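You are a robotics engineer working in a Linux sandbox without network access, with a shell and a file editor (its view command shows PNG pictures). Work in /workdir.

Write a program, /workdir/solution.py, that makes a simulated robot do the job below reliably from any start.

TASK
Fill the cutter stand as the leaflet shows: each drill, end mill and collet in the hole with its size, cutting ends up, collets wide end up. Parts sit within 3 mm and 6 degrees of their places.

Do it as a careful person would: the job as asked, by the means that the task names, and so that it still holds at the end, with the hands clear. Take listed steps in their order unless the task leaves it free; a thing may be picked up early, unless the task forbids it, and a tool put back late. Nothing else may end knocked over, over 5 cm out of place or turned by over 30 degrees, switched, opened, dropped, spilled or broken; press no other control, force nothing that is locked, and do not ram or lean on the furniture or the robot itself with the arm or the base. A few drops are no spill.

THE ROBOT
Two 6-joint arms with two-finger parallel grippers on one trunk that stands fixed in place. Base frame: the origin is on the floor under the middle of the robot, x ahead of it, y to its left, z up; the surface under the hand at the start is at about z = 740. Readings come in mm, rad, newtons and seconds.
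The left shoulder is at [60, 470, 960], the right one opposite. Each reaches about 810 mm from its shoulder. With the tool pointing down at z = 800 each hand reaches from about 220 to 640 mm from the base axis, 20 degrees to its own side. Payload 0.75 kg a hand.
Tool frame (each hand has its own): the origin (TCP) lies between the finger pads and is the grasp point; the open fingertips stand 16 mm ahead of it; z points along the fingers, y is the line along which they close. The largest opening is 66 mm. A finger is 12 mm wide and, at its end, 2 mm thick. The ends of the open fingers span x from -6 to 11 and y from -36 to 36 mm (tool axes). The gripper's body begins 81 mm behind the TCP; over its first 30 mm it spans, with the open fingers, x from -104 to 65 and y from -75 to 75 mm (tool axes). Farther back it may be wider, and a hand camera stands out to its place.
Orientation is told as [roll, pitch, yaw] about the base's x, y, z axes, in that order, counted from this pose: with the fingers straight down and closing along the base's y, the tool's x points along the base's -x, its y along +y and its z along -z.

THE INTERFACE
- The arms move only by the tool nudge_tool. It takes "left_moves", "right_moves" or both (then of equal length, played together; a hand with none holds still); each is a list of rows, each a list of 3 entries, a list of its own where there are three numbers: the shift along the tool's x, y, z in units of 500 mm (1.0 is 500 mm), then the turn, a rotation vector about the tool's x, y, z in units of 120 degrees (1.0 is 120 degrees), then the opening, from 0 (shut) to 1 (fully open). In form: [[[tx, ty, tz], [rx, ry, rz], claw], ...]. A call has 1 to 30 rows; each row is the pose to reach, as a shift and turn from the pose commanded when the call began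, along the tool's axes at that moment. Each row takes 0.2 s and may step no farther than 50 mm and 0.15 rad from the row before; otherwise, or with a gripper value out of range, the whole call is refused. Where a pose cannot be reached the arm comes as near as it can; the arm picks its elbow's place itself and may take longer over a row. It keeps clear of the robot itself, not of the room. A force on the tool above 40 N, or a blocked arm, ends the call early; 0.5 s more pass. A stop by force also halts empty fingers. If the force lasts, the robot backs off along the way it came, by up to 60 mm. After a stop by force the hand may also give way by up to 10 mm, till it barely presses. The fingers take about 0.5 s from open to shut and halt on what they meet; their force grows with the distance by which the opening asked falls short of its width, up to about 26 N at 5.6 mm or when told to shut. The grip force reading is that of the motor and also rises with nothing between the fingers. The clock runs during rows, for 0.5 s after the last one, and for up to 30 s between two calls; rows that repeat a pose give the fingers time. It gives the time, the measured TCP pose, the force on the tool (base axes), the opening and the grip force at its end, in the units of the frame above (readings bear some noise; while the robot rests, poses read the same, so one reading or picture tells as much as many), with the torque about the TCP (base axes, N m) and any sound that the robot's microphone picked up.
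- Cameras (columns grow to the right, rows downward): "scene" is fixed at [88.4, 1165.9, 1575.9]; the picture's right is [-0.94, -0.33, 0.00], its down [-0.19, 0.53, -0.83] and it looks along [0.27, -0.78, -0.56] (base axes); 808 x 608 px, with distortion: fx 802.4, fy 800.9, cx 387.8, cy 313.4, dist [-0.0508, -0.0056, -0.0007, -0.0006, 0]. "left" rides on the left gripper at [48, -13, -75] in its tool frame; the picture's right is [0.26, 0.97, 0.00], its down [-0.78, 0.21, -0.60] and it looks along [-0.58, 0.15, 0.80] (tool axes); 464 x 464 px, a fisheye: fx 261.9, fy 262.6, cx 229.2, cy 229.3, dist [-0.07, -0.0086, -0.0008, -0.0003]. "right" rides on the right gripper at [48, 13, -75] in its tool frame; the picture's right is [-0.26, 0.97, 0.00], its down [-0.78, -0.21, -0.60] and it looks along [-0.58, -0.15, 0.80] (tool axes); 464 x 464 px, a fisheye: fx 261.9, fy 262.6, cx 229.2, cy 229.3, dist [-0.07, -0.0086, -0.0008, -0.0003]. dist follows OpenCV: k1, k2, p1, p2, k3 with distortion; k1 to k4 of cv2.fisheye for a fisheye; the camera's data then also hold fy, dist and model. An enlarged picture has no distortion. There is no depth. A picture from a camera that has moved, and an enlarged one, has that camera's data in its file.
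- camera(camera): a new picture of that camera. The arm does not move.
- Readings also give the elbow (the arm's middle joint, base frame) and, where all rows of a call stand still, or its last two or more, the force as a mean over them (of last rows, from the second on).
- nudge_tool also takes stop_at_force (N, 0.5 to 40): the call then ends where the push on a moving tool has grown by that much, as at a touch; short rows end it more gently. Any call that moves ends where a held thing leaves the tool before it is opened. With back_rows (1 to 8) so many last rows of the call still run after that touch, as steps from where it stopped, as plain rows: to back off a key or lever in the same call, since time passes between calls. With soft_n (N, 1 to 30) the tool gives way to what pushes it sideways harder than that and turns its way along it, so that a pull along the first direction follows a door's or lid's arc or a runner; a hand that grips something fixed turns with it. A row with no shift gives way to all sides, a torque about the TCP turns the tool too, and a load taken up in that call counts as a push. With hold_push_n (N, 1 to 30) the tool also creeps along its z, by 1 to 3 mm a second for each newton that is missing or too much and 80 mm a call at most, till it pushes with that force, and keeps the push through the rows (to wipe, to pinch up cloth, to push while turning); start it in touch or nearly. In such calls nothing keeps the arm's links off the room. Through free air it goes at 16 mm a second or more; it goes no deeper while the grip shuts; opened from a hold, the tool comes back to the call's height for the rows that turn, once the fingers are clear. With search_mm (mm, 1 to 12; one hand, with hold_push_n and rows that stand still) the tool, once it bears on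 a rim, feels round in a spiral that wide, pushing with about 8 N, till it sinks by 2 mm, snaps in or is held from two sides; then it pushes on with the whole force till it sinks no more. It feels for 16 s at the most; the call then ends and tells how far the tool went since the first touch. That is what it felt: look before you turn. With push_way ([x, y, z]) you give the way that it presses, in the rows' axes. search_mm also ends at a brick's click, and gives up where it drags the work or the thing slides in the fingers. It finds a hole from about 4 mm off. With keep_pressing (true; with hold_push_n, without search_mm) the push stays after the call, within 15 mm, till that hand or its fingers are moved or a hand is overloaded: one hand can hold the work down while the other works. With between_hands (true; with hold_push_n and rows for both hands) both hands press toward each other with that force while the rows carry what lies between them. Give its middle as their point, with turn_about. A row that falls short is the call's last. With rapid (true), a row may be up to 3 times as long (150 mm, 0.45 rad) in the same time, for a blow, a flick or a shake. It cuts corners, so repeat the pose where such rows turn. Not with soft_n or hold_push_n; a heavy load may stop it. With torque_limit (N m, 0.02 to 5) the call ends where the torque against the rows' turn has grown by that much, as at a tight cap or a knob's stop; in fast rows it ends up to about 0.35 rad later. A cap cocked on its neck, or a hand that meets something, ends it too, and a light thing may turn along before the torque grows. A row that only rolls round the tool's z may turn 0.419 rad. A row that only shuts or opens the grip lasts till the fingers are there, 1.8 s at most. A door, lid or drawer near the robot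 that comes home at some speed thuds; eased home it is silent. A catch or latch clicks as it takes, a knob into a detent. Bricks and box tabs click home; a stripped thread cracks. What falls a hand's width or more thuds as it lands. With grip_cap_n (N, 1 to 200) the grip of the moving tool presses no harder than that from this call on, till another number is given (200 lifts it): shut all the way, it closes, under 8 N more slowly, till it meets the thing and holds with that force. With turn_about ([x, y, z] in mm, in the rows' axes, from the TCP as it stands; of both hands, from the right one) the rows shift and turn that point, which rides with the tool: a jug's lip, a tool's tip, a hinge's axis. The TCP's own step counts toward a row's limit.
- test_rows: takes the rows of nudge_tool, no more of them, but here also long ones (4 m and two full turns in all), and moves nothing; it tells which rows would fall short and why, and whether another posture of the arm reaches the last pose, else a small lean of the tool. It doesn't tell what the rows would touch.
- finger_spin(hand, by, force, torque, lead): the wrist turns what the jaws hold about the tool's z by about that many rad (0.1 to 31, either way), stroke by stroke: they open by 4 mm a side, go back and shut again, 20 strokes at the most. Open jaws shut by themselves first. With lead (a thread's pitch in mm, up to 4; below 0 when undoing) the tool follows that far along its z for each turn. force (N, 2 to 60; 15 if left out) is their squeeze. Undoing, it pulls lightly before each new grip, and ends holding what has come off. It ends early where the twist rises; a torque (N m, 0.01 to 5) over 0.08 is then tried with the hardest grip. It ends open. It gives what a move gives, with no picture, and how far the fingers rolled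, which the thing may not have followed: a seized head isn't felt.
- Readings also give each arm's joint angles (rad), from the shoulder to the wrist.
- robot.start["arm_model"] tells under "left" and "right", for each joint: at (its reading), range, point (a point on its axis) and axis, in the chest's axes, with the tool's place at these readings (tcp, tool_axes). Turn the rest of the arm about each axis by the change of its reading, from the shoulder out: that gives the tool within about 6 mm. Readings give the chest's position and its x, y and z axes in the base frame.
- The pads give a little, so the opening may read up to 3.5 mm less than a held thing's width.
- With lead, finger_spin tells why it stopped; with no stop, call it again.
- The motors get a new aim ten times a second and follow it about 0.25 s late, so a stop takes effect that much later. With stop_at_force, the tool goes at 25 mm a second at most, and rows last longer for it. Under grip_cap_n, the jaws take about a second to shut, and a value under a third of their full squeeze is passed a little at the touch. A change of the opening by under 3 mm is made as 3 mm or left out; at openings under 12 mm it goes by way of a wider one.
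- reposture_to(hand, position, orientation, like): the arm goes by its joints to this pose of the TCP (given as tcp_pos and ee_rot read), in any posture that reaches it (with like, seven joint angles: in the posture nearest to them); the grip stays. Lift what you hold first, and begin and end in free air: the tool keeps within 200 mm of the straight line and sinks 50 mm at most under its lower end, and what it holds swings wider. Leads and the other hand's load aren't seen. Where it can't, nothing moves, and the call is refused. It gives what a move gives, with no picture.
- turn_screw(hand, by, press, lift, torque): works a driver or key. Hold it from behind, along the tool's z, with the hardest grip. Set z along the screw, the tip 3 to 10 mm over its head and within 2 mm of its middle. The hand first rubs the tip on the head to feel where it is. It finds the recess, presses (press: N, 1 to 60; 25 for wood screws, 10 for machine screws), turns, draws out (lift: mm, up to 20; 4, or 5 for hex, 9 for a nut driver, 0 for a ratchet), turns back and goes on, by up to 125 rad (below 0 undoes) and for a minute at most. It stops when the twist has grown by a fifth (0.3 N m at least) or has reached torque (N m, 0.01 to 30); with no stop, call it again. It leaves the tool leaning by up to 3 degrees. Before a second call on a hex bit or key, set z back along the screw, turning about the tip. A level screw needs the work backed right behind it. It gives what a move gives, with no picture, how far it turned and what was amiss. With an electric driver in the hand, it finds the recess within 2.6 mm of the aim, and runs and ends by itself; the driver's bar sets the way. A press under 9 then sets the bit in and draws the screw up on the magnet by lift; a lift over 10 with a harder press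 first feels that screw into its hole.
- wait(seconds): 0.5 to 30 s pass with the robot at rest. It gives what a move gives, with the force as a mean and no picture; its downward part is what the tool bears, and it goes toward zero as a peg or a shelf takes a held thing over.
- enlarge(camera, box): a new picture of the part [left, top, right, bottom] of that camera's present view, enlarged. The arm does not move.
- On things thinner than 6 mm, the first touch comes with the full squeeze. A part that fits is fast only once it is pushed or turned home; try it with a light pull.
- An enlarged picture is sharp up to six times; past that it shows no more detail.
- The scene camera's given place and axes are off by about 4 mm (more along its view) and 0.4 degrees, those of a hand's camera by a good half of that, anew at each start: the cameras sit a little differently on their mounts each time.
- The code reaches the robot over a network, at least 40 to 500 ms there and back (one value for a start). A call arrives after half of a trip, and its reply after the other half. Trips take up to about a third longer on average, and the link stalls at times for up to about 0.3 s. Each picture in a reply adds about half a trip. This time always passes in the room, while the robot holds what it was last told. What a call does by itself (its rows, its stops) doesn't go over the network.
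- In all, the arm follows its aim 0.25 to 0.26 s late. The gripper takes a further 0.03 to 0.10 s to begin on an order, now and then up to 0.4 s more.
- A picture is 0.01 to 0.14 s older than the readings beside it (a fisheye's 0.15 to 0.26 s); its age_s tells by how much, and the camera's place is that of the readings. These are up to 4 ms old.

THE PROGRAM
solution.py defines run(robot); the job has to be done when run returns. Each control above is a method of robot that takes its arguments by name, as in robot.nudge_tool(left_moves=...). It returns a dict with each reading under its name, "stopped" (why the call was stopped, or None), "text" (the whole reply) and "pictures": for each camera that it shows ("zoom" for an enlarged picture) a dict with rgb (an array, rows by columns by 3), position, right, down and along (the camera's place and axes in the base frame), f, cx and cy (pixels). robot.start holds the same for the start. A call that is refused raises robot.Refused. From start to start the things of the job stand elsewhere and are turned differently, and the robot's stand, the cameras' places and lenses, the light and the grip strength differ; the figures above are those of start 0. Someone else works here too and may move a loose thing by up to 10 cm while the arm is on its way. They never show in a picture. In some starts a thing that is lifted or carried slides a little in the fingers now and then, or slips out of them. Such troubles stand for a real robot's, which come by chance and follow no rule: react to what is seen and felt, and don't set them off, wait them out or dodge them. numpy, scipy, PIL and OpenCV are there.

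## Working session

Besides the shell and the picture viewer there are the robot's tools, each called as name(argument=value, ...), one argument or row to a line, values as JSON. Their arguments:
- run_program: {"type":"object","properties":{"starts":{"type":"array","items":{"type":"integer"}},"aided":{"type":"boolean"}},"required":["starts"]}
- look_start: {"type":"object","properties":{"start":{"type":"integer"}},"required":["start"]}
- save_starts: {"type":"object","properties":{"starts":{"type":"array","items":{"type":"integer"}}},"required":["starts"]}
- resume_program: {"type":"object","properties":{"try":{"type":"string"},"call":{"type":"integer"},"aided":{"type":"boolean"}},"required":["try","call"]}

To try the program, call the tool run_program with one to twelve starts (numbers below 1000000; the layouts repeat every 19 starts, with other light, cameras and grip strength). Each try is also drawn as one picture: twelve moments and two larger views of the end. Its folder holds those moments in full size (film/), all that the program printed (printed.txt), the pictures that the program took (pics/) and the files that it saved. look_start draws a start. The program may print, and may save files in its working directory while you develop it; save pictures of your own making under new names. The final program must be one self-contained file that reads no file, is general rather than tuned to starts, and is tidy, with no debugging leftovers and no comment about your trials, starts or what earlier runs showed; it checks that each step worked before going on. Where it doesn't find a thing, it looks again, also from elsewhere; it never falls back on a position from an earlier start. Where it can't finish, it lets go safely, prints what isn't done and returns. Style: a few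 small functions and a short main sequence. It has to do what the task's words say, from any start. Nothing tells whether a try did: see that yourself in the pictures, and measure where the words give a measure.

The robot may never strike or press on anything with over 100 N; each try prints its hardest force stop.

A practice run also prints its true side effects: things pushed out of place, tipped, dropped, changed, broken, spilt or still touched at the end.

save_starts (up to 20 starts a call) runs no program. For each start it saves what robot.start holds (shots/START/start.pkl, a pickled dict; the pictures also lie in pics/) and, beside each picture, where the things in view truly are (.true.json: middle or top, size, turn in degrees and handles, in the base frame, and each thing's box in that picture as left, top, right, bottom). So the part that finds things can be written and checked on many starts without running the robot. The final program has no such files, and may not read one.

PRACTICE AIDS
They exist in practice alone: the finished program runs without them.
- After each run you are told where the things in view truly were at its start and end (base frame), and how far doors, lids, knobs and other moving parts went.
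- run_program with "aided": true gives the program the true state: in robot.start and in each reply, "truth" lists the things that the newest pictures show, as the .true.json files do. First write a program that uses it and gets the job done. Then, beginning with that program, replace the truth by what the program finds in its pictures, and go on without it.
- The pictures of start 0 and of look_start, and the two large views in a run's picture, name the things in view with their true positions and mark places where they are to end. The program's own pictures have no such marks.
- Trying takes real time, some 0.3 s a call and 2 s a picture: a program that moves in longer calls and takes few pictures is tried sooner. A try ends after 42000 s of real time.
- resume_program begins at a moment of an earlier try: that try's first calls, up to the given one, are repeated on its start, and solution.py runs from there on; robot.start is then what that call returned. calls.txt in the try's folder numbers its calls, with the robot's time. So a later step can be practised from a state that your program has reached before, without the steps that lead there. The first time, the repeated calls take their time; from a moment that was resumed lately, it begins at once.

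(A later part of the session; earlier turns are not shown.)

```bash
cd /workdir && wc -l src/*.py && cat src/60_steps.py src/70_main.py
```

```text
   49 src/10_head.py
   18 src/15_glyphs.py
  126 src/20_geometry.py
  125 src/30_pictures.py
   31 src/32_board.py
  106 src/35_room.py
  190 src/36_finding.py
  299 src/40_arm.py
  131 src/45_outline.py
  125 src/50_plan.py
   57 src/55_setup.py
  131 src/56_survey.py
  139 src/58_checks.py
  272 src/60_steps.py
   40 src/70_main.py
 1839 total


# ---------------------------------------------------------------- handling a part

# Where to aim beside a hole's middle, try after try: along the fingers and across them
ASIDES = [(0, 0), (0, 0), (1.3, 0), (-1.3, 0), (0, 1.2), (0, -1.2), (2.5, 0), (-2.5, 0)]
PAD_GIVE = 1.2  # by how much the fingers' gap reads less than what they hold
PUSH_DRIFT = 0.7  # how far the soft arm strays outward as it goes down


def close_on(arm, part):
    """Shut the fingers on a part and check by their gap that they have it."""
    arm.grip(0)
    gap = arm.reading("finger_gap")
    if abs(gap + PAD_GIVE - 2 * part.radius) > (3.0 if part.kind == COLLET or arm.other.held is part else 1.2):
        arm.grip(pick_opening(part))
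        arm.slide(drawn_back(arm.tool(), 45))
        if arm.other.held is not part:
            part.lose()
        raise Trouble(f"the fingers shut to {gap} mm on the {part}")
    arm.held, arm.grasp = part, apply(inverse(arm.tool()), part.ends) * [1, 0, 1]


def let_go(arm, back=35):
    """Open the fingers and draw them off the part."""
    part, arm.held = arm.held, None
    arm.grip(release_opening(part))
    arm.slide(drawn_back(arm.tool(), back))


def take(arm, part, grasp):
    """Pick a part up from where it lies or stands."""
    arm.other.park()
    arm.grip(pick_opening(part))
    T = pick_pose(arm, part, grasp)[0]
    arm.go(shifted(T, 35 * EZ))
    check_place(arm, part, T)
    T, score = pick_pose(arm, part, grasp)
    if score < -0.1:
        raise Trouble(f"there is no room to take the {part}")
    arm.slide(shifted(T, 12 * EZ))
    near_floor = apply(T, 16 * EZ)[2] - floor_under(T[:3, 3]) < 3
    arm.slide(shifted(T, -2 * near_floor * EZ), 4, in_air=not near_floor)
    close_on(arm, part)
    part.first_place = part.ends if part.first_place is None else part.first_place
    arm.slide(shifted(T, 40 * EZ), in_air=False)
    check_held(arm)


def hand_over(giver, taker):
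    """Pass a cutter from one hand to the other."""
    part = giver.held
    G, offer = meeting(giver, taker, best_offer(giver, taker)[1])
    giver.go(G)
    check_grasp(giver)
    T = giver.tool() @ offer
    taker.grip(pick_opening(part))
    taker.go(drawn_back(T, 45))
    check_held(giver)
    taker.slide(drawn_back(T, 15))
    taker.slide(T, 4)
    part.ends = apply(giver.tool(), giver.grasp)
    close_on(taker, part)
    let_go(giver, 55)
    check_held(taker)
    giver.park()


def sink(arm, T, slack):
    """Lower the held part to a pose, stirring it where it catches; tells whether it got within slack of it."""
    def lag():
        return apply(arm.tool() - T, arm.grasp[0])[2]

    arm.slide(T, 2.5, in_air=False)
    if lag() > slack:
        arm.stir(shifted(T, 2 * EZ), shifted(T, -2 * EZ), arm.grasp[0])
    check_held(arm)
    return lag() < slack


def enter_hole(arm, mouth):
    """From the pose with the part's foot in its hole's mouth, get it 11 mm in; tells whether it went."""
    arm.slide(shifted(mouth, 5 * EZ), 3)
    return sink(arm, shifted(mouth, -6 * EZ), 2.3) and sink(arm, shifted(mouth, -11 * EZ), 4)


def reachable_put(arm, ends):
    T, score = put_pose(arm, arm.held, arm.grasp, ends)
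    if score < -0.1:
        raise Trouble(f"the {arm.held} cannot be stood up as it is held")
    return T


def lower_home(arm):
    """From above its hole, bring the held part down into it; tells whether it went."""
    part = arm.held
    for misses, (along, across) in enumerate(ASIDES):
        check_grasp(arm)
        H = reachable_put(arm, part.home())
        aside = (along * np.cross(H[:3, 1], EZ) + across * H[:3, 1]) * (2 if part.kind == COLLET else 1)
        mouth = shifted(H, HOLE_DEPTH[part.kind] * EZ + aside + PUSH_DRIFT * arm.inward(H))
        if enter_hole(arm, mouth) and (misses > 3 or not has_swivelled(arm)):
            if part.kind == COLLET or sink(arm, shifted(H, 3 * EZ), 8) or misses > 3:
                return True
        arm.slide(shifted(mouth, 12 * EZ), 4, in_air=False)
    return False


def insert(arm):
    """Stand the held part in its hole."""
    part = arm.held
    arm.other.park()
    arm.go(shifted(reachable_put(arm, part.home()), (HOLE_DEPTH[part.kind] + 12) * EZ))
    if not lower_home(arm):
        if part.kind == COLLET:
            set_down(arm)
        raise Trouble(f"the {part} does not go into its hole")
    part.ends, part.lost_at = part.home(), part.hole[:2]
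    let_go(arm)
    check_seat(arm, part)
    if not part.seated:
        raise Trouble(f"the {part} does not stand in its hole")


def best_pick(arms, part, but):
    """The best rating, arm and grasp for picking a part up to move it; deep grasps where they fit."""
    return best((min(pick_pose(arm, part, g, but)[1], most), arm, g) for arm in arms
                for ahead, most in ((8, 2), (11, 0.14), (14, 0.12)) for g in passing_grasps(part, ahead))


def best_way(arms, part, but):
    """The best rating, arm and grasp for taking a part so that it gets home without being put down."""
    puts = [(put_pose(arm, but, g, part.home())[1], arm, g) for arm in arms for g in grasps(part)]
    way = best((min(score, pick_pose(arm, part, g, but)[1]), arm, g) for score, arm, g in puts)
    givers = [arm for arm in arms if any(score > 0 and taker is not arm for score, taker, _ in puts)]
    if way[0] < 0.3 and part.kind != COLLET and givers:
        return best([way, best_pick(givers, part, but)])
    return way


def relay_spot(arm):
    """The ends at which a hand can best put its part down, so that it can be brought home from there."""
    part = arm.held

    def worth(ends, most):
        moved, line = Part(part.kind, part.size, ends), np.linspace(*ends, 9)
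        room = min([rod_distance(line, *rod).min() for rod in arm.obstacles(part)] + [99])
        here = min(pick_pose(arm, moved, arm.grasp, part)[1], room / 45 - 0.3)
        onward = best_way([arm, arm.other], moved, part)[0] if here > 0 else here
        return min(here, max(onward, 0.01 * here), most) + 0.01 * min(here, onward)

    if part.kind == COLLET:
        steady = [part.lying(np.array([x, y, 0.0]), EZ)[::part.stance or 1]
                  for x in (-120, -150) for y in range(-150, 121, 45)]
        rolling = [fallen_collet([-125, y, 12], heading) for y in (-100, -30, 40, 110) for heading in (80, 180, 280)]
    else:
        steady = [part.first_place]
        rolling = [part.lying(np.array([-130, y - way * part.length / 2, part.radius]), way * EY)
                   for y in (-90, 0, 70) for way in (-1, 1)]
    return best([(worth(ends, 2), ends) for ends in steady] + [(worth(ends, 0.1), ends) for ends in rolling])[1]


def set_down(arm):
    """Put the held part down in a free place."""
    part, ends = arm.held, relay_spot(arm)
    T = pick_pose(arm, Part(part.kind, part.size, ends), arm.grasp, part)[0]
    arm.other.park()
    arm.go(shifted(T, 25 * EZ))
    check_held(arm)
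    arm.slide(shifted(T, -1.0 * EZ), 3, in_air=False)
    part.ends = ends
    let_go(arm)


def leave_on_mat(arm):
    """Where no good place will do: lower the held part onto the mat in front of the stand, and let go."""
    yaw, tilt, roll, y = choices(np.arange(-90, 91, 30), np.arange(-30, 61, 15), [-30, 0, 30], np.arange(-120, 121, 60))
    T, balls = pose(facing(yaw, tilt, roll), np.c_[0 * y - 140, y, 0 * y]), arm.balls()
    T[:, 2, 3] = 1 - (apply(T, balls[:, :3])[..., 2] - balls[:, 3]).min(1)
    drop = apply(T, arm.grasp.mean(0))[:, 2]
    score = np.minimum(rating(arm, [shifted(T, 8 * EZ), shifted(T, 40 * EZ)], release_opening(arm.held), 8.0), 0.3)
    T = T[(score - drop / 200).argmax()]
    arm.other.park()
    arm.go(shifted(T, 40 * EZ))
    arm.slide(T, 3, in_air=False)
    arm.held.ends = apply(T, arm.grasp)
    arm.held.lose()
    let_go(arm)


def fetch(arms, part):
    """Pick a part up: so that it can be brought home, else so that it can be put down in a better place."""
    way = best_way(arms, part, part)
    if way[0] < (0.3 if part.kind == COLLET else 0):
        way = best([way, best_pick(arms, part, part)])
    score, arm, grasp = way
    if score > 0:
        take(arm, part, grasp)
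        return
    near = [p for p in arm.parts if p.kind == COLLET and p is not part and p.ends is not None and not p.seated
            and rod_distance(p.ends[1], part.ends, part.radius) < 60]
    if not near:
        raise Trouble(f"no hand can take the {part}")
    persist(step_aside, arms, min(near, key=lambda p: rod_distance(p.ends[1], part.ends, part.radius)))


def holder(arms, part):
    return next((arm for arm in arms if arm.held is part), None)


def step_home(arms, part):
    """Do what brings a part nearer to its hole; tells whether it is there, or nowhere to be found."""
    arm = holder(arms, part)
    if arm is None:
        (find_again if part.ends is None else fetch)(arms, part)
    elif put_pose(arm, part, arm.grasp, part.home())[1] > 0.1:
        insert(arm)
    elif part.kind != COLLET and best_offer(arm, arm.other)[0] > 0:
        hand_over(arm, arm.other)
    else:
        set_down(arm)
    return part.seated or part.ends is None


def step_aside(arms, part):
    """Do what brings a collet out of the way; tells whether it is there, or nowhere to be found."""
    arm = holder(arms, part)
    if arm:
        set_down(arm)
    elif part.ends is None:
        find_again(arms, part)
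    else:
        _, taker, grasp = best_pick(arms, part, part)
        take(taker, part, grasp)
    return arm is not None or part.ends is None


def recover(arms):
    """After a step has failed: note what has left the fingers, and lift the hands clear."""
    for arm in arms:
        arm.reply = arm.robot.wait(seconds=0.5)
        if arm.held and is_empty(arm):
            part, arm.held = arm.held, None
            if arm.other.held is not part:
                part.ends = apply(arm.tool(), arm.grasp)
                part.lose()
    for arm in sorted(arms, key=lambda a: a.held is not None):
        if arm.leeway(arm.joints()) < 8:
            arm.slide(shifted(arm.tool(), 35 * EZ) if arm.held else drawn_back(arm.tool(), 40), in_air=False)


def attempt(arms, step, *arguments):
    """Tells whether a step finished its work, or None if it failed."""
    try:
        return bool(step(*arguments))
    except (*FAILURES, arms[0].robot.Refused) as failure:
        print(f"Trouble: {failure}")
        with contextlib.suppress(Trouble):
            recover(arms)
        return None


def persist(step, arms, part):
    """Repeat a step till it tells that it is done; after too many tries or failures, put the part down."""
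    outcomes = []
    while not any(outcomes) and len(outcomes) < 24 and outcomes.count(None) < 6:
        outcomes.append(attempt(arms, step, arms, part))
    for put_down in (set_down, set_down, leave_on_mat, leave_on_mat):
        if holder(arms, part):
            attempt(arms, put_down, holder(arms, part))
    if holder(arms, part):
        raise Trouble(f"there is no safe place for the {part}")


# ---------------------------------------------------------------- the job

LEAFLET_STEPS = [(DRILL, (9, 8, 7, 6)), (DRILL, (12, 11, 10)), (MILL, range(16, 5, -2)), (COLLET, range(6, 17, 2))]


def behind_stand(part):
    """Whether a part is a collet that the cutters would shut in, once they stand."""
    return part.kind == COLLET and part.ends is not None and part.ends[0, 0] > 0 and abs(part.ends[0, 1]) < 175


def fill_stand(robot, arms, groups):
    parts = sum(groups, [])
    locate_board(robot, arms)
    for arm in arms:
        calibrate(arm)
        arm.park()
    search(arms, parts, SPOTS)
    for part in filter(behind_stand, parts):
        persist(step_aside, arms, part)
    for group in [2 * group for group in groups] + [parts]:  # a part that was hidden or shut in gets further turns
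        for part in group:
            if not part.seated:
                persist(step_home, arms, part)


def run(robot):
    groups = [[Part(kind, size) for size in sizes] for kind, sizes in LEAFLET_STEPS]
    parts = sum(groups, [])
    left, right = arms = [Arm(robot, side, parts) for side in ("left", "right")]
    left.other, right.other = right, left
    try:
        fill_stand(robot, arms, groups)
    except (*FAILURES, robot.Refused) as failure:
        print(f"Giving up: {failure}")
    for arm in arms:
        attempt(arms, arm.park)
    missing = [str(part) for part in parts if not part.seated]
    print(f"Not in the stand: {', '.join(missing)}" if missing else "All parts stand in their holes.")
```

```bash
cd /workdir && cat src/10_head.py src/20_geometry.py src/35_room.py src/36_finding.py
```

```text
"""Fill the cutter stand as its leaflet shows: drills, then end mills, then collets.

Lengths are in mm. Places are told in the stand's frame: its origin is under the stand's middle,
on the mat, with x toward the drills' row, y toward the small sizes and z up.
"""
import contextlib
import copy
import functools
from dataclasses import dataclass

import cv2
import numpy as np
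from scipy.optimize import least_squares
from scipy.spatial.transform import Rotation

MAX_OPENING = 66.0
MAT_HEIGHT = 754.0

# The parts, named by kind and size, and the stand's holes
DRILL, MILL, COLLET = "drill", "end mill", "collet"
HOLES = {**{(DRILL, 6 + i): np.array([57.0, 111 - 37 * i, 50]) for i in range(7)},
         **{(MILL, 6 + 2 * i): np.array([7.0, 105 - 42 * i, 36]) for i in range(6)},
         **{(COLLET, 6 + 2 * i): np.array([-43.0, 105 - 42 * i, 22]) for i in range(6)}}
HOLE_DEPTH = {DRILL: 30.5, MILL: 20.5, COLLET: 14.0}
LENGTHS = dict(zip(HOLES, [93, 109, 117, 125, 133, 142, 151, 57, 63, 72, 83, 87, 92] + [34] * 6))
COLLET_RADIUS = 13.0
COLLET_RINGS = [(0, 9.3), (23, 12.5), (27, 13), (34, 10.3)]  # its edges: height and radius
COLLET_TAPER = np.radians(8)
LABEL_OFFSET = np.array([-23.0, 0, 0])

# The board and what is fixed to it, as boxes (lowest corner, highest corner)
TABLE = -14.0
BOARD = np.array([[-194, -410, TABLE], [135, 410, 0]])
MAT = BOARD + [[4, 4, 0], [-4, -4, 0]]
STEPS = np.array([[[x, -135, 0], [x + 50, 135, top]] for x, top in ((-75, 22), (-25, 36), (25, 50))], float)
RAILS = {DRILL: np.array([[[x - 5, 162, 0], [x + 5, 405, 18]] for x in (-62.5, -2.5)]),
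         MILL: np.array([[[x - 5, -399, 0], [x + 5, -167, 18]] for x in (21.5, 57.5)])}
GROOVES = np.r_[178 + 35 * np.arange(7), -183 - 40 * np.arange(6)]  # where, along y, the rails are notched
TRAYS = np.array([[[x - 18, -372, 0], [x + 18, -179, 7]] for x in (-129, -64)], float)
CLEATS = np.array([[[-20, y - 5, 0], [20, y + 5, 10]] for y in (-141, 141)]
                  + [[[-86, y - 20, 0], [-76, y + 20, 10]] for y in (-75, 75)], float)
WOOD = np.vstack([STEPS, *RAILS.values(), TRAYS, CLEATS])

# The part of the table on which a fallen part is sought: beside the mat, but not behind it at the leaflet
TABLE_TOP = np.array([[[-215, -640, TABLE], [135, 640, TABLE]], [[0, -640, TABLE], [300, -330, TABLE]],
                      [[0, 330, TABLE], [300, 640, TABLE]]])

# The plinth that bears the arms, in the robot's base frame
PLINTH = np.array([[[-400, -700, 0], [176, 700, 830]]], float)


# ---------------------------------------------------------------- geometry

EX, EY, EZ = np.eye(3)


def unit(v):
    return v / np.linalg.norm(v, axis=-1, keepdims=True)


def turn(axis, angle=1.0):
    """Rotation matrices for one or many rotation vectors axis * angle."""
    vectors = np.asarray(angle, float)[..., None] * axis
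    return Rotation.from_rotvec(vectors.reshape(-1, 3)).as_matrix().reshape(vectors.shape + (3,))


def turn_of(R):
    return Rotation.from_matrix(R).as_rotvec()


def pose(R, p):
    R, p = np.asarray(R, float), np.asarray(p, float)
    T = np.zeros(np.broadcast_shapes(R.shape[:-2], p.shape[:-1]) + (4, 4))
    T[..., :3, :3], T[..., :3, 3], T[..., 3, 3] = R, p, 1
    return T


def inverse(T):
    return np.linalg.inv(T)


def apply(T, points):
    """Points carried by a pose; many poses give one set of points each."""
    points = np.asarray(points, float)
    if points.ndim == 1:
        return T[..., :3, :3] @ points + T[..., :3, 3]
    return points @ np.swapaxes(T[..., :3, :3], -1, -2) + T[..., None, :3, 3]


def shifted(T, by):
    return pose(T[..., :3, :3], T[..., :3, 3] + by)


def drawn_back(T, by):
    return shifted(T, -by * T[..., :3, 2])


def between(A, B, share):
    """Poses on the straight way from A to B."""
    R = turn(turn_of(B[:3, :3] @ A[:3, :3].T), share) @ A[:3, :3]
    return pose(R, A[:3, 3] + np.asarray(share)[..., None] * (B[:3, 3] - A[:3, 3]))


def facing(yaw, tilt, roll=0.0):
    """Tool axes (degrees): fingers down, rolled, tilted toward the heading yaw."""
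    yaw, tilt, roll = np.radians(np.broadcast_arrays(yaw, tilt, roll))
    return turn(EZ, yaw) @ turn(EY, -tilt) @ turn(EZ, roll) @ np.diag([-1.0, 1, -1])


def best(rated):
    """Of tuples that begin with a rating, the one rated highest."""
    return max(rated, key=lambda entry: entry[0])


def choices(*ranges):
    return [a.ravel() for a in np.meshgrid(*ranges, indexing="ij")]


# ---------------------------------------------------------------- kinematics
# Joints: waist, shoulder and elbow pitch, forearm roll, wrist bend, tool roll.

TOOL_AXES = np.array([[0, 0, 1], [0, 1, 0], [-1, 0, 0.0]])


def link_axes(q):
    upper = turn(EZ, q[..., 0]) @ turn(EY, q[..., 1])
    fore = upper @ turn(EY, q[..., 2])
    rolled = fore @ turn(EX, q[..., 3])
    return upper, fore, rolled, rolled @ turn(EY, q[..., 4]) @ turn(EX, q[..., 5])


def forward(links, q):
    """The tool's pose as seen from the shoulder."""
    upper, fore, _, hand = link_axes(q)
    return pose(hand @ TOOL_AXES,
                links[0] * upper[..., 0] + links[1] * fore[..., 0] + links[2] * hand[..., 0])


def backward(links, T):
    """Joint angles, elbow up; a pose out of reach gives a straight elbow."""
    wrist = T[..., :3, 3] - links[2] * T[..., :3, 2]
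    far = np.linalg.norm(wrist, axis=-1)
    elbow = np.arccos(np.clip((far**2 - links[0]**2 - links[1]**2) / (2 * links[0] * links[1]), -1, 1))
    waist = np.arctan2(wrist[..., 1], wrist[..., 0])
    shoulder = -np.arcsin(wrist[..., 2] / far) - np.arctan2(
        links[1] * np.sin(elbow), links[0] + links[1] * np.cos(elbow))
    fore = turn(EZ, waist) @ turn(EY, shoulder + elbow)
    W = np.swapaxes(fore, -1, -2) @ T[..., :3, :3] @ TOOL_AXES.T
    return np.stack([waist, shoulder, elbow, np.arctan2(W[..., 1, 0], -W[..., 2, 0]),
                     np.arccos(np.clip(W[..., 0, 0], -1, 1)), np.arctan2(W[..., 0, 1], W[..., 0, 2])], -1)


def jacobian(links, q):
    """The shift (m) and the turn about the shoulder that each joint gives the tool, in columns."""
    steps = forward(links, q + 1e-5 * np.eye(6)) @ inverse(forward(links, q))
    return np.c_[steps[:, :3, 3] / 1000, turn_of(steps[:, :3, :3])].T / 1e-5


def weight_torque(q):
    """Roughly what the arm's own weight does to each joint, in N m."""
    upper, fore, rolled, hand = link_axes(q)
    m3 = 0.9 * (90 * hand[..., 0] + 15 * hand[..., 2])
    m2 = m3 + 420 * fore[..., 0]
    m1 = m2 + 686 * upper[..., 0]
    pairs = [(m1, EZ), (m1, upper[..., 1]), (m2, upper[..., 1]),
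             (m3, fore[..., 0]), (m3, rolled[..., 1]), (m3, hand[..., 0])]
    return np.stack([(np.cross(m, -9.81e-3 * EZ) * axis).sum(-1) for m, axis in pairs], -1)


def joint_room(q):
    """How far (rad) the joints stay from their limits, a straight elbow or wrist, and too low a forearm."""
    low = np.array([-1.55, -2.9, 0.2, -2.9, 0.25, -2.95])
    high = np.array([1.55, -0.17, 2.8, 2.9, 2.15, 2.95])
    wrist_height = -300 * (np.sin(q[..., 1]) + np.sin(q[..., 1] + q[..., 2]))
    return np.minimum(np.minimum(q - low, high - q).min(-1), (wrist_height + 95) / 150)


# ---------------------------------------------------------------- parts and free room

class Trouble(Exception):
    """A step did not work; it may be tried again after a new look."""


# How a step can fail; the last two come from a picture that a fit can make nothing of
FAILURES = (Trouble, ValueError, IndexError)


@dataclass(eq=False)
class Part:
    kind: str
    size: int
    ends: np.ndarray = None  # middles of its foot and its top; None while its place is not known
    seated: bool = False
    first_place: np.ndarray = None  # its ends when it was first taken
    lost_at: np.ndarray = None  # x and y of its middle when it last went missing

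    def __str__(self):
        return f"{self.size} mm {self.kind}"

    @property
    def hole(self):
        return HOLES[self.kind, self.size]

    @property
    def length(self):
        return LENGTHS[self.kind, self.size]

    @property
    def radius(self):
        return COLLET_RADIUS if self.kind == COLLET else self.size / 2

    @property
    def stance(self):
        """1 on its foot, -1 on its head, 0 on its side."""
        return int(axis_of(self.ends)[2] / 0.9)

    @property
    def is_lost(self):
        return self.ends is None and self.lost_at is not None

    def lying(self, foot, axis):
        return np.array([foot, foot + self.length * axis])

    def lose(self):
        self.lost_at, self.ends, self.seated = self.ends.mean(0)[:2], None, False

    def home(self):
        return self.lying(self.hole - HOLE_DEPTH[self.kind] * EZ, EZ)


def axis_of(ends):
    return unit(ends[1] - ends[0])


@functools.cache
def hand_balls(sign, opening):
    """Balls (x, y, z, radius) that fill the fingers, the body, the cameras and the wrist."""
    balls = []
    for back in (1.5, 4, 7, 11, 16, 22, 29, 38, 49, 62, 78):
        half, r = 5.0 + 0.3 * back, min(1.0 + 0.21 * back, 14)
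        for x in np.linspace(r - half, half - r, 4 if back < 12 else 3 if back < 30 else 2):
            balls += [(x, side * (opening / 2 + 0.05 * back + r), 16 - back, r) for side in (-1, 1)]
    balls += [(x, y, -90, 14) for x in (-27, -5, 17) for y in np.linspace(-63, 63, 7)]
    balls += [(53, -13 * sign, -82, 17), (35, -13 * sign, -92, 14)]
    balls += [(x, y, -117, 27) for x in (-55, -76, -97) for y in (-14, 14)]
    return np.array(balls + [(0, 0, z, 42) for z in (-130, -165, -200)], float)


def rod_balls(ends, radius):
    count = int(np.linalg.norm(ends[1] - ends[0]) / max(radius, 5)) + 1
    inset = radius * axis_of(ends)
    return np.c_[np.linspace(ends[0] + inset, ends[1] - inset, count), np.full(count, radius)]


def box_distance(points, boxes):
    p = points[..., None, :]
    return np.linalg.norm(np.maximum(np.maximum(boxes[:, 0] - p, p - boxes[:, 1]), 0), axis=-1).min(-1)


def rod_distance(points, ends, radius):
    offset, axis = points - ends.mean(0), axis_of(ends)
    along = offset @ axis
    across = np.sqrt(np.maximum((offset**2).sum(-1) - along**2, 0))
    return np.hypot(np.maximum(np.abs(along) - np.linalg.norm(ends[1] - ends[0]) / 2, 0),
                    np.maximum(across - radius, 0))


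def ball_gap(points, radii, balls):
    return (np.linalg.norm(points[..., None, :] - balls[:, :3], axis=-1) - balls[:, 3]).min(-1) - radii


def floor_under(points):
    """The height of the table, the mat or the wood on it under some points."""
    return np.max([np.where(within(points, box), box[1, 2], TABLE) for box in (BOARD, *WOOD)], axis=0)


def scenery_distance(p):
    """How far points are from the table, the board and the leaflet behind it."""
    leaflet = np.maximum.reduce([0.9 * (138 + 0.48 * (p[..., 2] - TABLE) - p[..., 0]),
                                 np.abs(p[..., 1]) - 240, p[..., 2] - 290])
    return np.minimum.reduce([p[..., 2] - TABLE, box_distance(p, np.vstack([WOOD, [BOARD]])), leaflet])


# ---------------------------------------------------------------- finding loose parts

def chroma(rgb):
    return np.log((rgb[..., 1:] + 4) / (rgb[..., :2] + 4))


def mat_tint(rgb, known):
    """The mat's chroma in a picture that shows enough of it."""
    mat = (greenness(rgb) > 0.45) & (rgb[..., 1] > 60) & (rgb[..., 1] < 245)
    return np.median(chroma(rgb[mat]), 0) if known is None or mat.mean() > 0.1 else known


def metal(view, points):
    """How much points look like steel, and like gold, rather than like the mat, wood or their shade."""
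    rgb = cv2.GaussianBlur(view.sample(points), (0, 0), 0.6)
    tint = chroma(rgb) - view.tint
    grey = tint @ [-2.48, 3.57]
    pale_wood = (rgb[..., 0] > 205) & (tint[..., 1] < -0.03)
    return np.float32(np.clip((grey - 0.3) / 0.35, 0, 1) * ~pale_wood), np.float32(np.clip(-2 * grey - 1, 0, 1))


def at_height(view, points, z):
    """Where the lines of sight through some points reach another height."""
    eye = view.place[:3, 3]
    return eye + (points - eye) * (eye[2] - z) / (eye[2] - points[..., 2:])


@functools.lru_cache(1)
def busy_ground(view):
    """A picture's mask: 1 on the board and, as the table is as grey as steel, on what shows sharp detail there."""
    points = apply(view.place, view.rays(np.dstack(np.indices(view.rgb.shape[:2], float)[::-1])))
    top, bottom = at_height(view, points, 0), at_height(view, points, TABLE)
    pixel = (view.place[2, 3] - TABLE) / view.focal[0]
    near_board = within(top, MAT, 6 + 3 * pixel) | within(bottom, MAT, 6 + 3 * pixel)
    shade = np.log(cv2.GaussianBlur(view.rgb, (0, 0), 1) + 20)
    detail = cv2.GaussianBlur(np.linalg.norm(shade - cv2.GaussianBlur(shade, (0, 0), 2), axis=2), (0, 0), 1)
    sharp = (detail > 0.015 + 2 * np.percentile(detail, 15)) & ~near_board & view.sees(bottom)
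    wide, narrow = (cv2.getStructuringElement(cv2.MORPH_ELLIPSE, (n, n)) for n in (int(10 / pixel) | 1, 5))
    things = cv2.erode(cv2.morphologyEx(np.float32(sharp), cv2.MORPH_CLOSE, wide), narrow)
    return np.maximum(within(top, MAT, -3), things)


def loose_metal(view, points):
    """The steel and the gold of things on the board or the table at some points, and which of these are in sight."""
    seen = view.sees(points) & within(at_height(view, points, TABLE), TABLE_TOP)
    return *(metal(view, points) * (seen * view.sample(points, busy_ground(view)))), seen


def peaks_of(score, least, apart):
    """The places of a map's peaks, the highest first."""
    peaks = np.argwhere((score == cv2.dilate(score, np.ones((apart, apart)))) & (score > least))
    return peaks[np.argsort(-score[tuple(peaks.T)])]


def find_bores(view, middle, reach, step):
    """Collet tops within reach of a point, in its level: each one's middle, bore and score."""
    count = int(21 / step) | 1
    radius = np.linalg.norm(patch([0, 0, 0], count, count, step), axis=2)
    grid = patch(middle, *[count + 2 * int(reach / step)] * 2, step)
    red = cv2.morphologyEx(view.sample(grid)[..., 0], cv2.MORPH_CLOSE, np.ones([int(1 / step) | 1] * 2))
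    steel, top = metal(view, grid)[0], np.float32(radius < 9.3)

    def mean(image, weights):
        return cv2.matchTemplate(np.float32(image), weights / weights.sum(), cv2.TM_CCORR)

    seen, bores, scores = mean(view.sees(grid), top) > 0.999, np.arange(4, 18), []
    for bore in bores:
        ring = np.float32(1 / (1 + np.exp((bore / 2 + 0.1 - radius) / (0.6 * step))))
        fits = seen & (mean(steel, ring * top) > 0.45) & (mean(red, 1 - ring) < 0.72 * mean(red, ring * top) - 3)
        scores.append(np.where(fits, cv2.matchTemplate(red, ring, cv2.TM_CCOEFF_NORMED, mask=top), 0))
    found, scores = [], np.array(scores)
    bores = bores + 1.6 * (1 - unit(view.place[:3, 3] - middle)[2]) ** 2  # a slanting view makes a bore look narrow
    for i, j in peaks_of(scores.max(0), 0.7, count):
        k = scores[1:-1, i, j].argmax() + 1
        bore = bores[k] + vertex(*scores[k - 1:k + 2, i, j])
        found.append((grid[i + count // 2, j + count // 2], bore, scores[k, i, j]))
    return found


def slit_depth(view, middle, bore):
    """How strongly eight slits show in a collet's end; only the wide end has them."""
    angles = np.radians(np.arange(0, 360, 2.0))
    ring = middle + np.linspace(min(bore / 2 + 0.8, 8.7), 9.0, 5)[:, None, None] * (turn(EZ, angles) @ EX)
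    shade = np.log(view.sample(ring).mean((0, 2)) + 10)
    return np.abs((shade * np.exp(8j * angles)).mean())


def find_lumps(view, middle, reach):
    """Points on lumps of steel, of about a collet's size, within reach of a point."""
    grid = patch(middle, reach, reach, 2.0)
    return [grid[i, j] for i, j in peaks_of(cv2.GaussianBlur(loose_metal(view, grid)[0], (0, 0), 4), 0.3, 11)]


def collet_edges(eye, ends):
    """Lines along which a collet shows edges from the side: its rings, its outline and its slits."""
    axis = axis_of(ends)
    rings = np.array([rim_points(eye, ends + height * axis, radius, np.linspace(-85, 85, 13))
                      for height, radius in COLLET_RINGS])
    return np.vstack([rings, np.linspace(rings[0], rings[1], 13, axis=1)[[0, 4, 6, 8, 12]]])


def edge_field(rgb):
    """Each pixel's edge as a complex number of length up to 1, at twice the angle of its normal."""
    rows, columns = np.gradient(cv2.GaussianBlur(rgb, (0, 0), 0.8), axis=(0, 1))
    field = ((rows + 1j * columns) ** 2).sum(2)
    return field / (np.abs(field) + 30)


def pieces(lines):
    """The middles (row, column) of the pieces of lines in a picture, and weights that pick out edges along them."""
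    middles = np.round((lines[:, 1:] + lines[:, :-1]) / 2).astype(int).reshape(-1, 2)
    return middles, -(unit(np.diff(lines, axis=1)) @ [1, -1j]).ravel() ** 2 / len(middles)


def fallen_collet(middle, heading):
    return middle + np.outer([-17, 17], turn(EZ, np.radians(heading)) @ turn(EY, -COLLET_TAPER) @ EX)


def find_fallen(view, middle, reach, step):
    """The best match for a collet that lies on its side within reach of a point, in its level: score and ends."""
    rim, span = int(26 / step), 2 * int(reach / step) + 1
    grid = patch(middle, span + 2 * rim, span + 2 * rim, step)
    field = edge_field(view.sample(grid)) * view.sees(grid)
    steely = cv2.blur(metal(view, grid)[0], [int(18 / step)] * 2)[rim:-rim, rim:-rim] > 0.2
    matches = []
    for heading in np.arange(0, 360, 12 * step):
        ends = fallen_collet(middle, heading)
        lines = (middle - at_height(view, collet_edges(view.place[:3, 3], ends), middle[2]))[..., :2] / step
        places, weights = pieces(lines)
        places = np.clip(places + rim, 0, 2 * rim)
        score = sum((field[i:i + span, j:j + span] * weight).real for (i, j), weight in zip(places, weights)) * steely
        i, j = np.unravel_index(score.argmax(), score.shape)
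        matches.append((score[i, j], ends - middle + grid[i + rim, j + rim]))
    return best(matches)


@dataclass
class Bar:
    """What looks like a lying cutter; its ends are the foot and the tip."""
    ends: np.ndarray
    width: float
    gold: bool
    whole: bool


def trace_bar(view, middle, axis):
    """Follow a bar of metal from a point on it to both its ends."""
    along, across = np.arange(-160, 160, 0.5), np.arange(-12, 12.1, 0.5)
    for _ in range(3):
        side = np.cross(EZ, axis)
        strip = middle + along[:, None, None] * axis + across[:, None] * side
        steel, gold, seen = loose_metal(view, strip)
        filled = steel + gold
        on = np.uint8(filled[:, np.abs(across) < 2.6].mean(1, keepdims=True) > 0.3)
        joined = [cv2.morphologyEx(on, cv2.MORPH_CLOSE, np.ones((gap, 1))) for gap in (9, 55)]
        on_board = within(at_height(view, strip[:, across == 0], 0), MAT, -4)
        runs = cv2.connectedComponents(np.where(on_board, *joined))[1][:, 0]
        run = np.flatnonzero((runs == runs[len(along) // 2]) & (runs > 0))
        if len(run) < 44:
            return None
        width = np.median(filled[run].sum(1)) / 2
        weights = filled[run] * (np.abs(across) < width / 2 + 3) + 1e-3
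        slope, offset = np.polyfit(along[run], weights @ across / weights.sum(1), 1, w=weights.sum(1))
        ends = middle + along[run[[0, -1]], None] * (axis + slope * side) + offset * side
        middle, axis = ends.mean(0), axis_of(ends)
    shade = np.log(view.sample(strip)[run][:, np.abs(across) < 0.4 * width, 0] + 20)
    rough = [shade[rows].std(0).mean() + 3 * gold[run][rows].mean() for rows in (slice(8, 48), slice(-48, -8))]
    around = seen[max(run[0] - 6, 0):run[-1] + 7, np.abs(across) < width / 2 + 1]
    golden = gold[run].sum() > 0.15 * filled[run].sum()
    return Bar(ends if rough[0] < rough[1] else ends[::-1], width, golden, around.all())


def find_bars(view, middle, reach):
    """The bars of metal within reach of a point, in its level."""
    grid = patch(middle, reach, reach, 2.0)
    filled = sum(loose_metal(view, grid)[:2])
    axes, ridges = turn(EZ, np.radians(np.arange(0, 180, 6))) @ EX, []
    for axis in axes:
        along, across = (np.abs(patch([0, 0, 0], 25, 25, 2.0) @ a) for a in (axis, np.cross(EZ, axis)))
        bands = [np.float32((along < 18) & (np.abs(across - offset) < 2)) for offset in (0, 13)]
        ridges.append(cv2.filter2D(filled, -1, bands[0] / bands[0].sum() - 2 * bands[1] / bands[1].sum()))
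    bars, ridges = [], np.array(ridges)
    for i, j in peaks_of(ridges.max(0), 0.45, 7):
        if all(rod_distance(grid[i, j], bar.ends, bar.width / 2) > 3 for bar in bars):
            bar = trace_bar(view, grid[i, j], axes[ridges[:, i, j].argmax()])
            if bar and all(np.linalg.norm((bar.ends - b.ends).mean(0)) > 6 for b in bars):
                bars.append(bar)
    return bars
```

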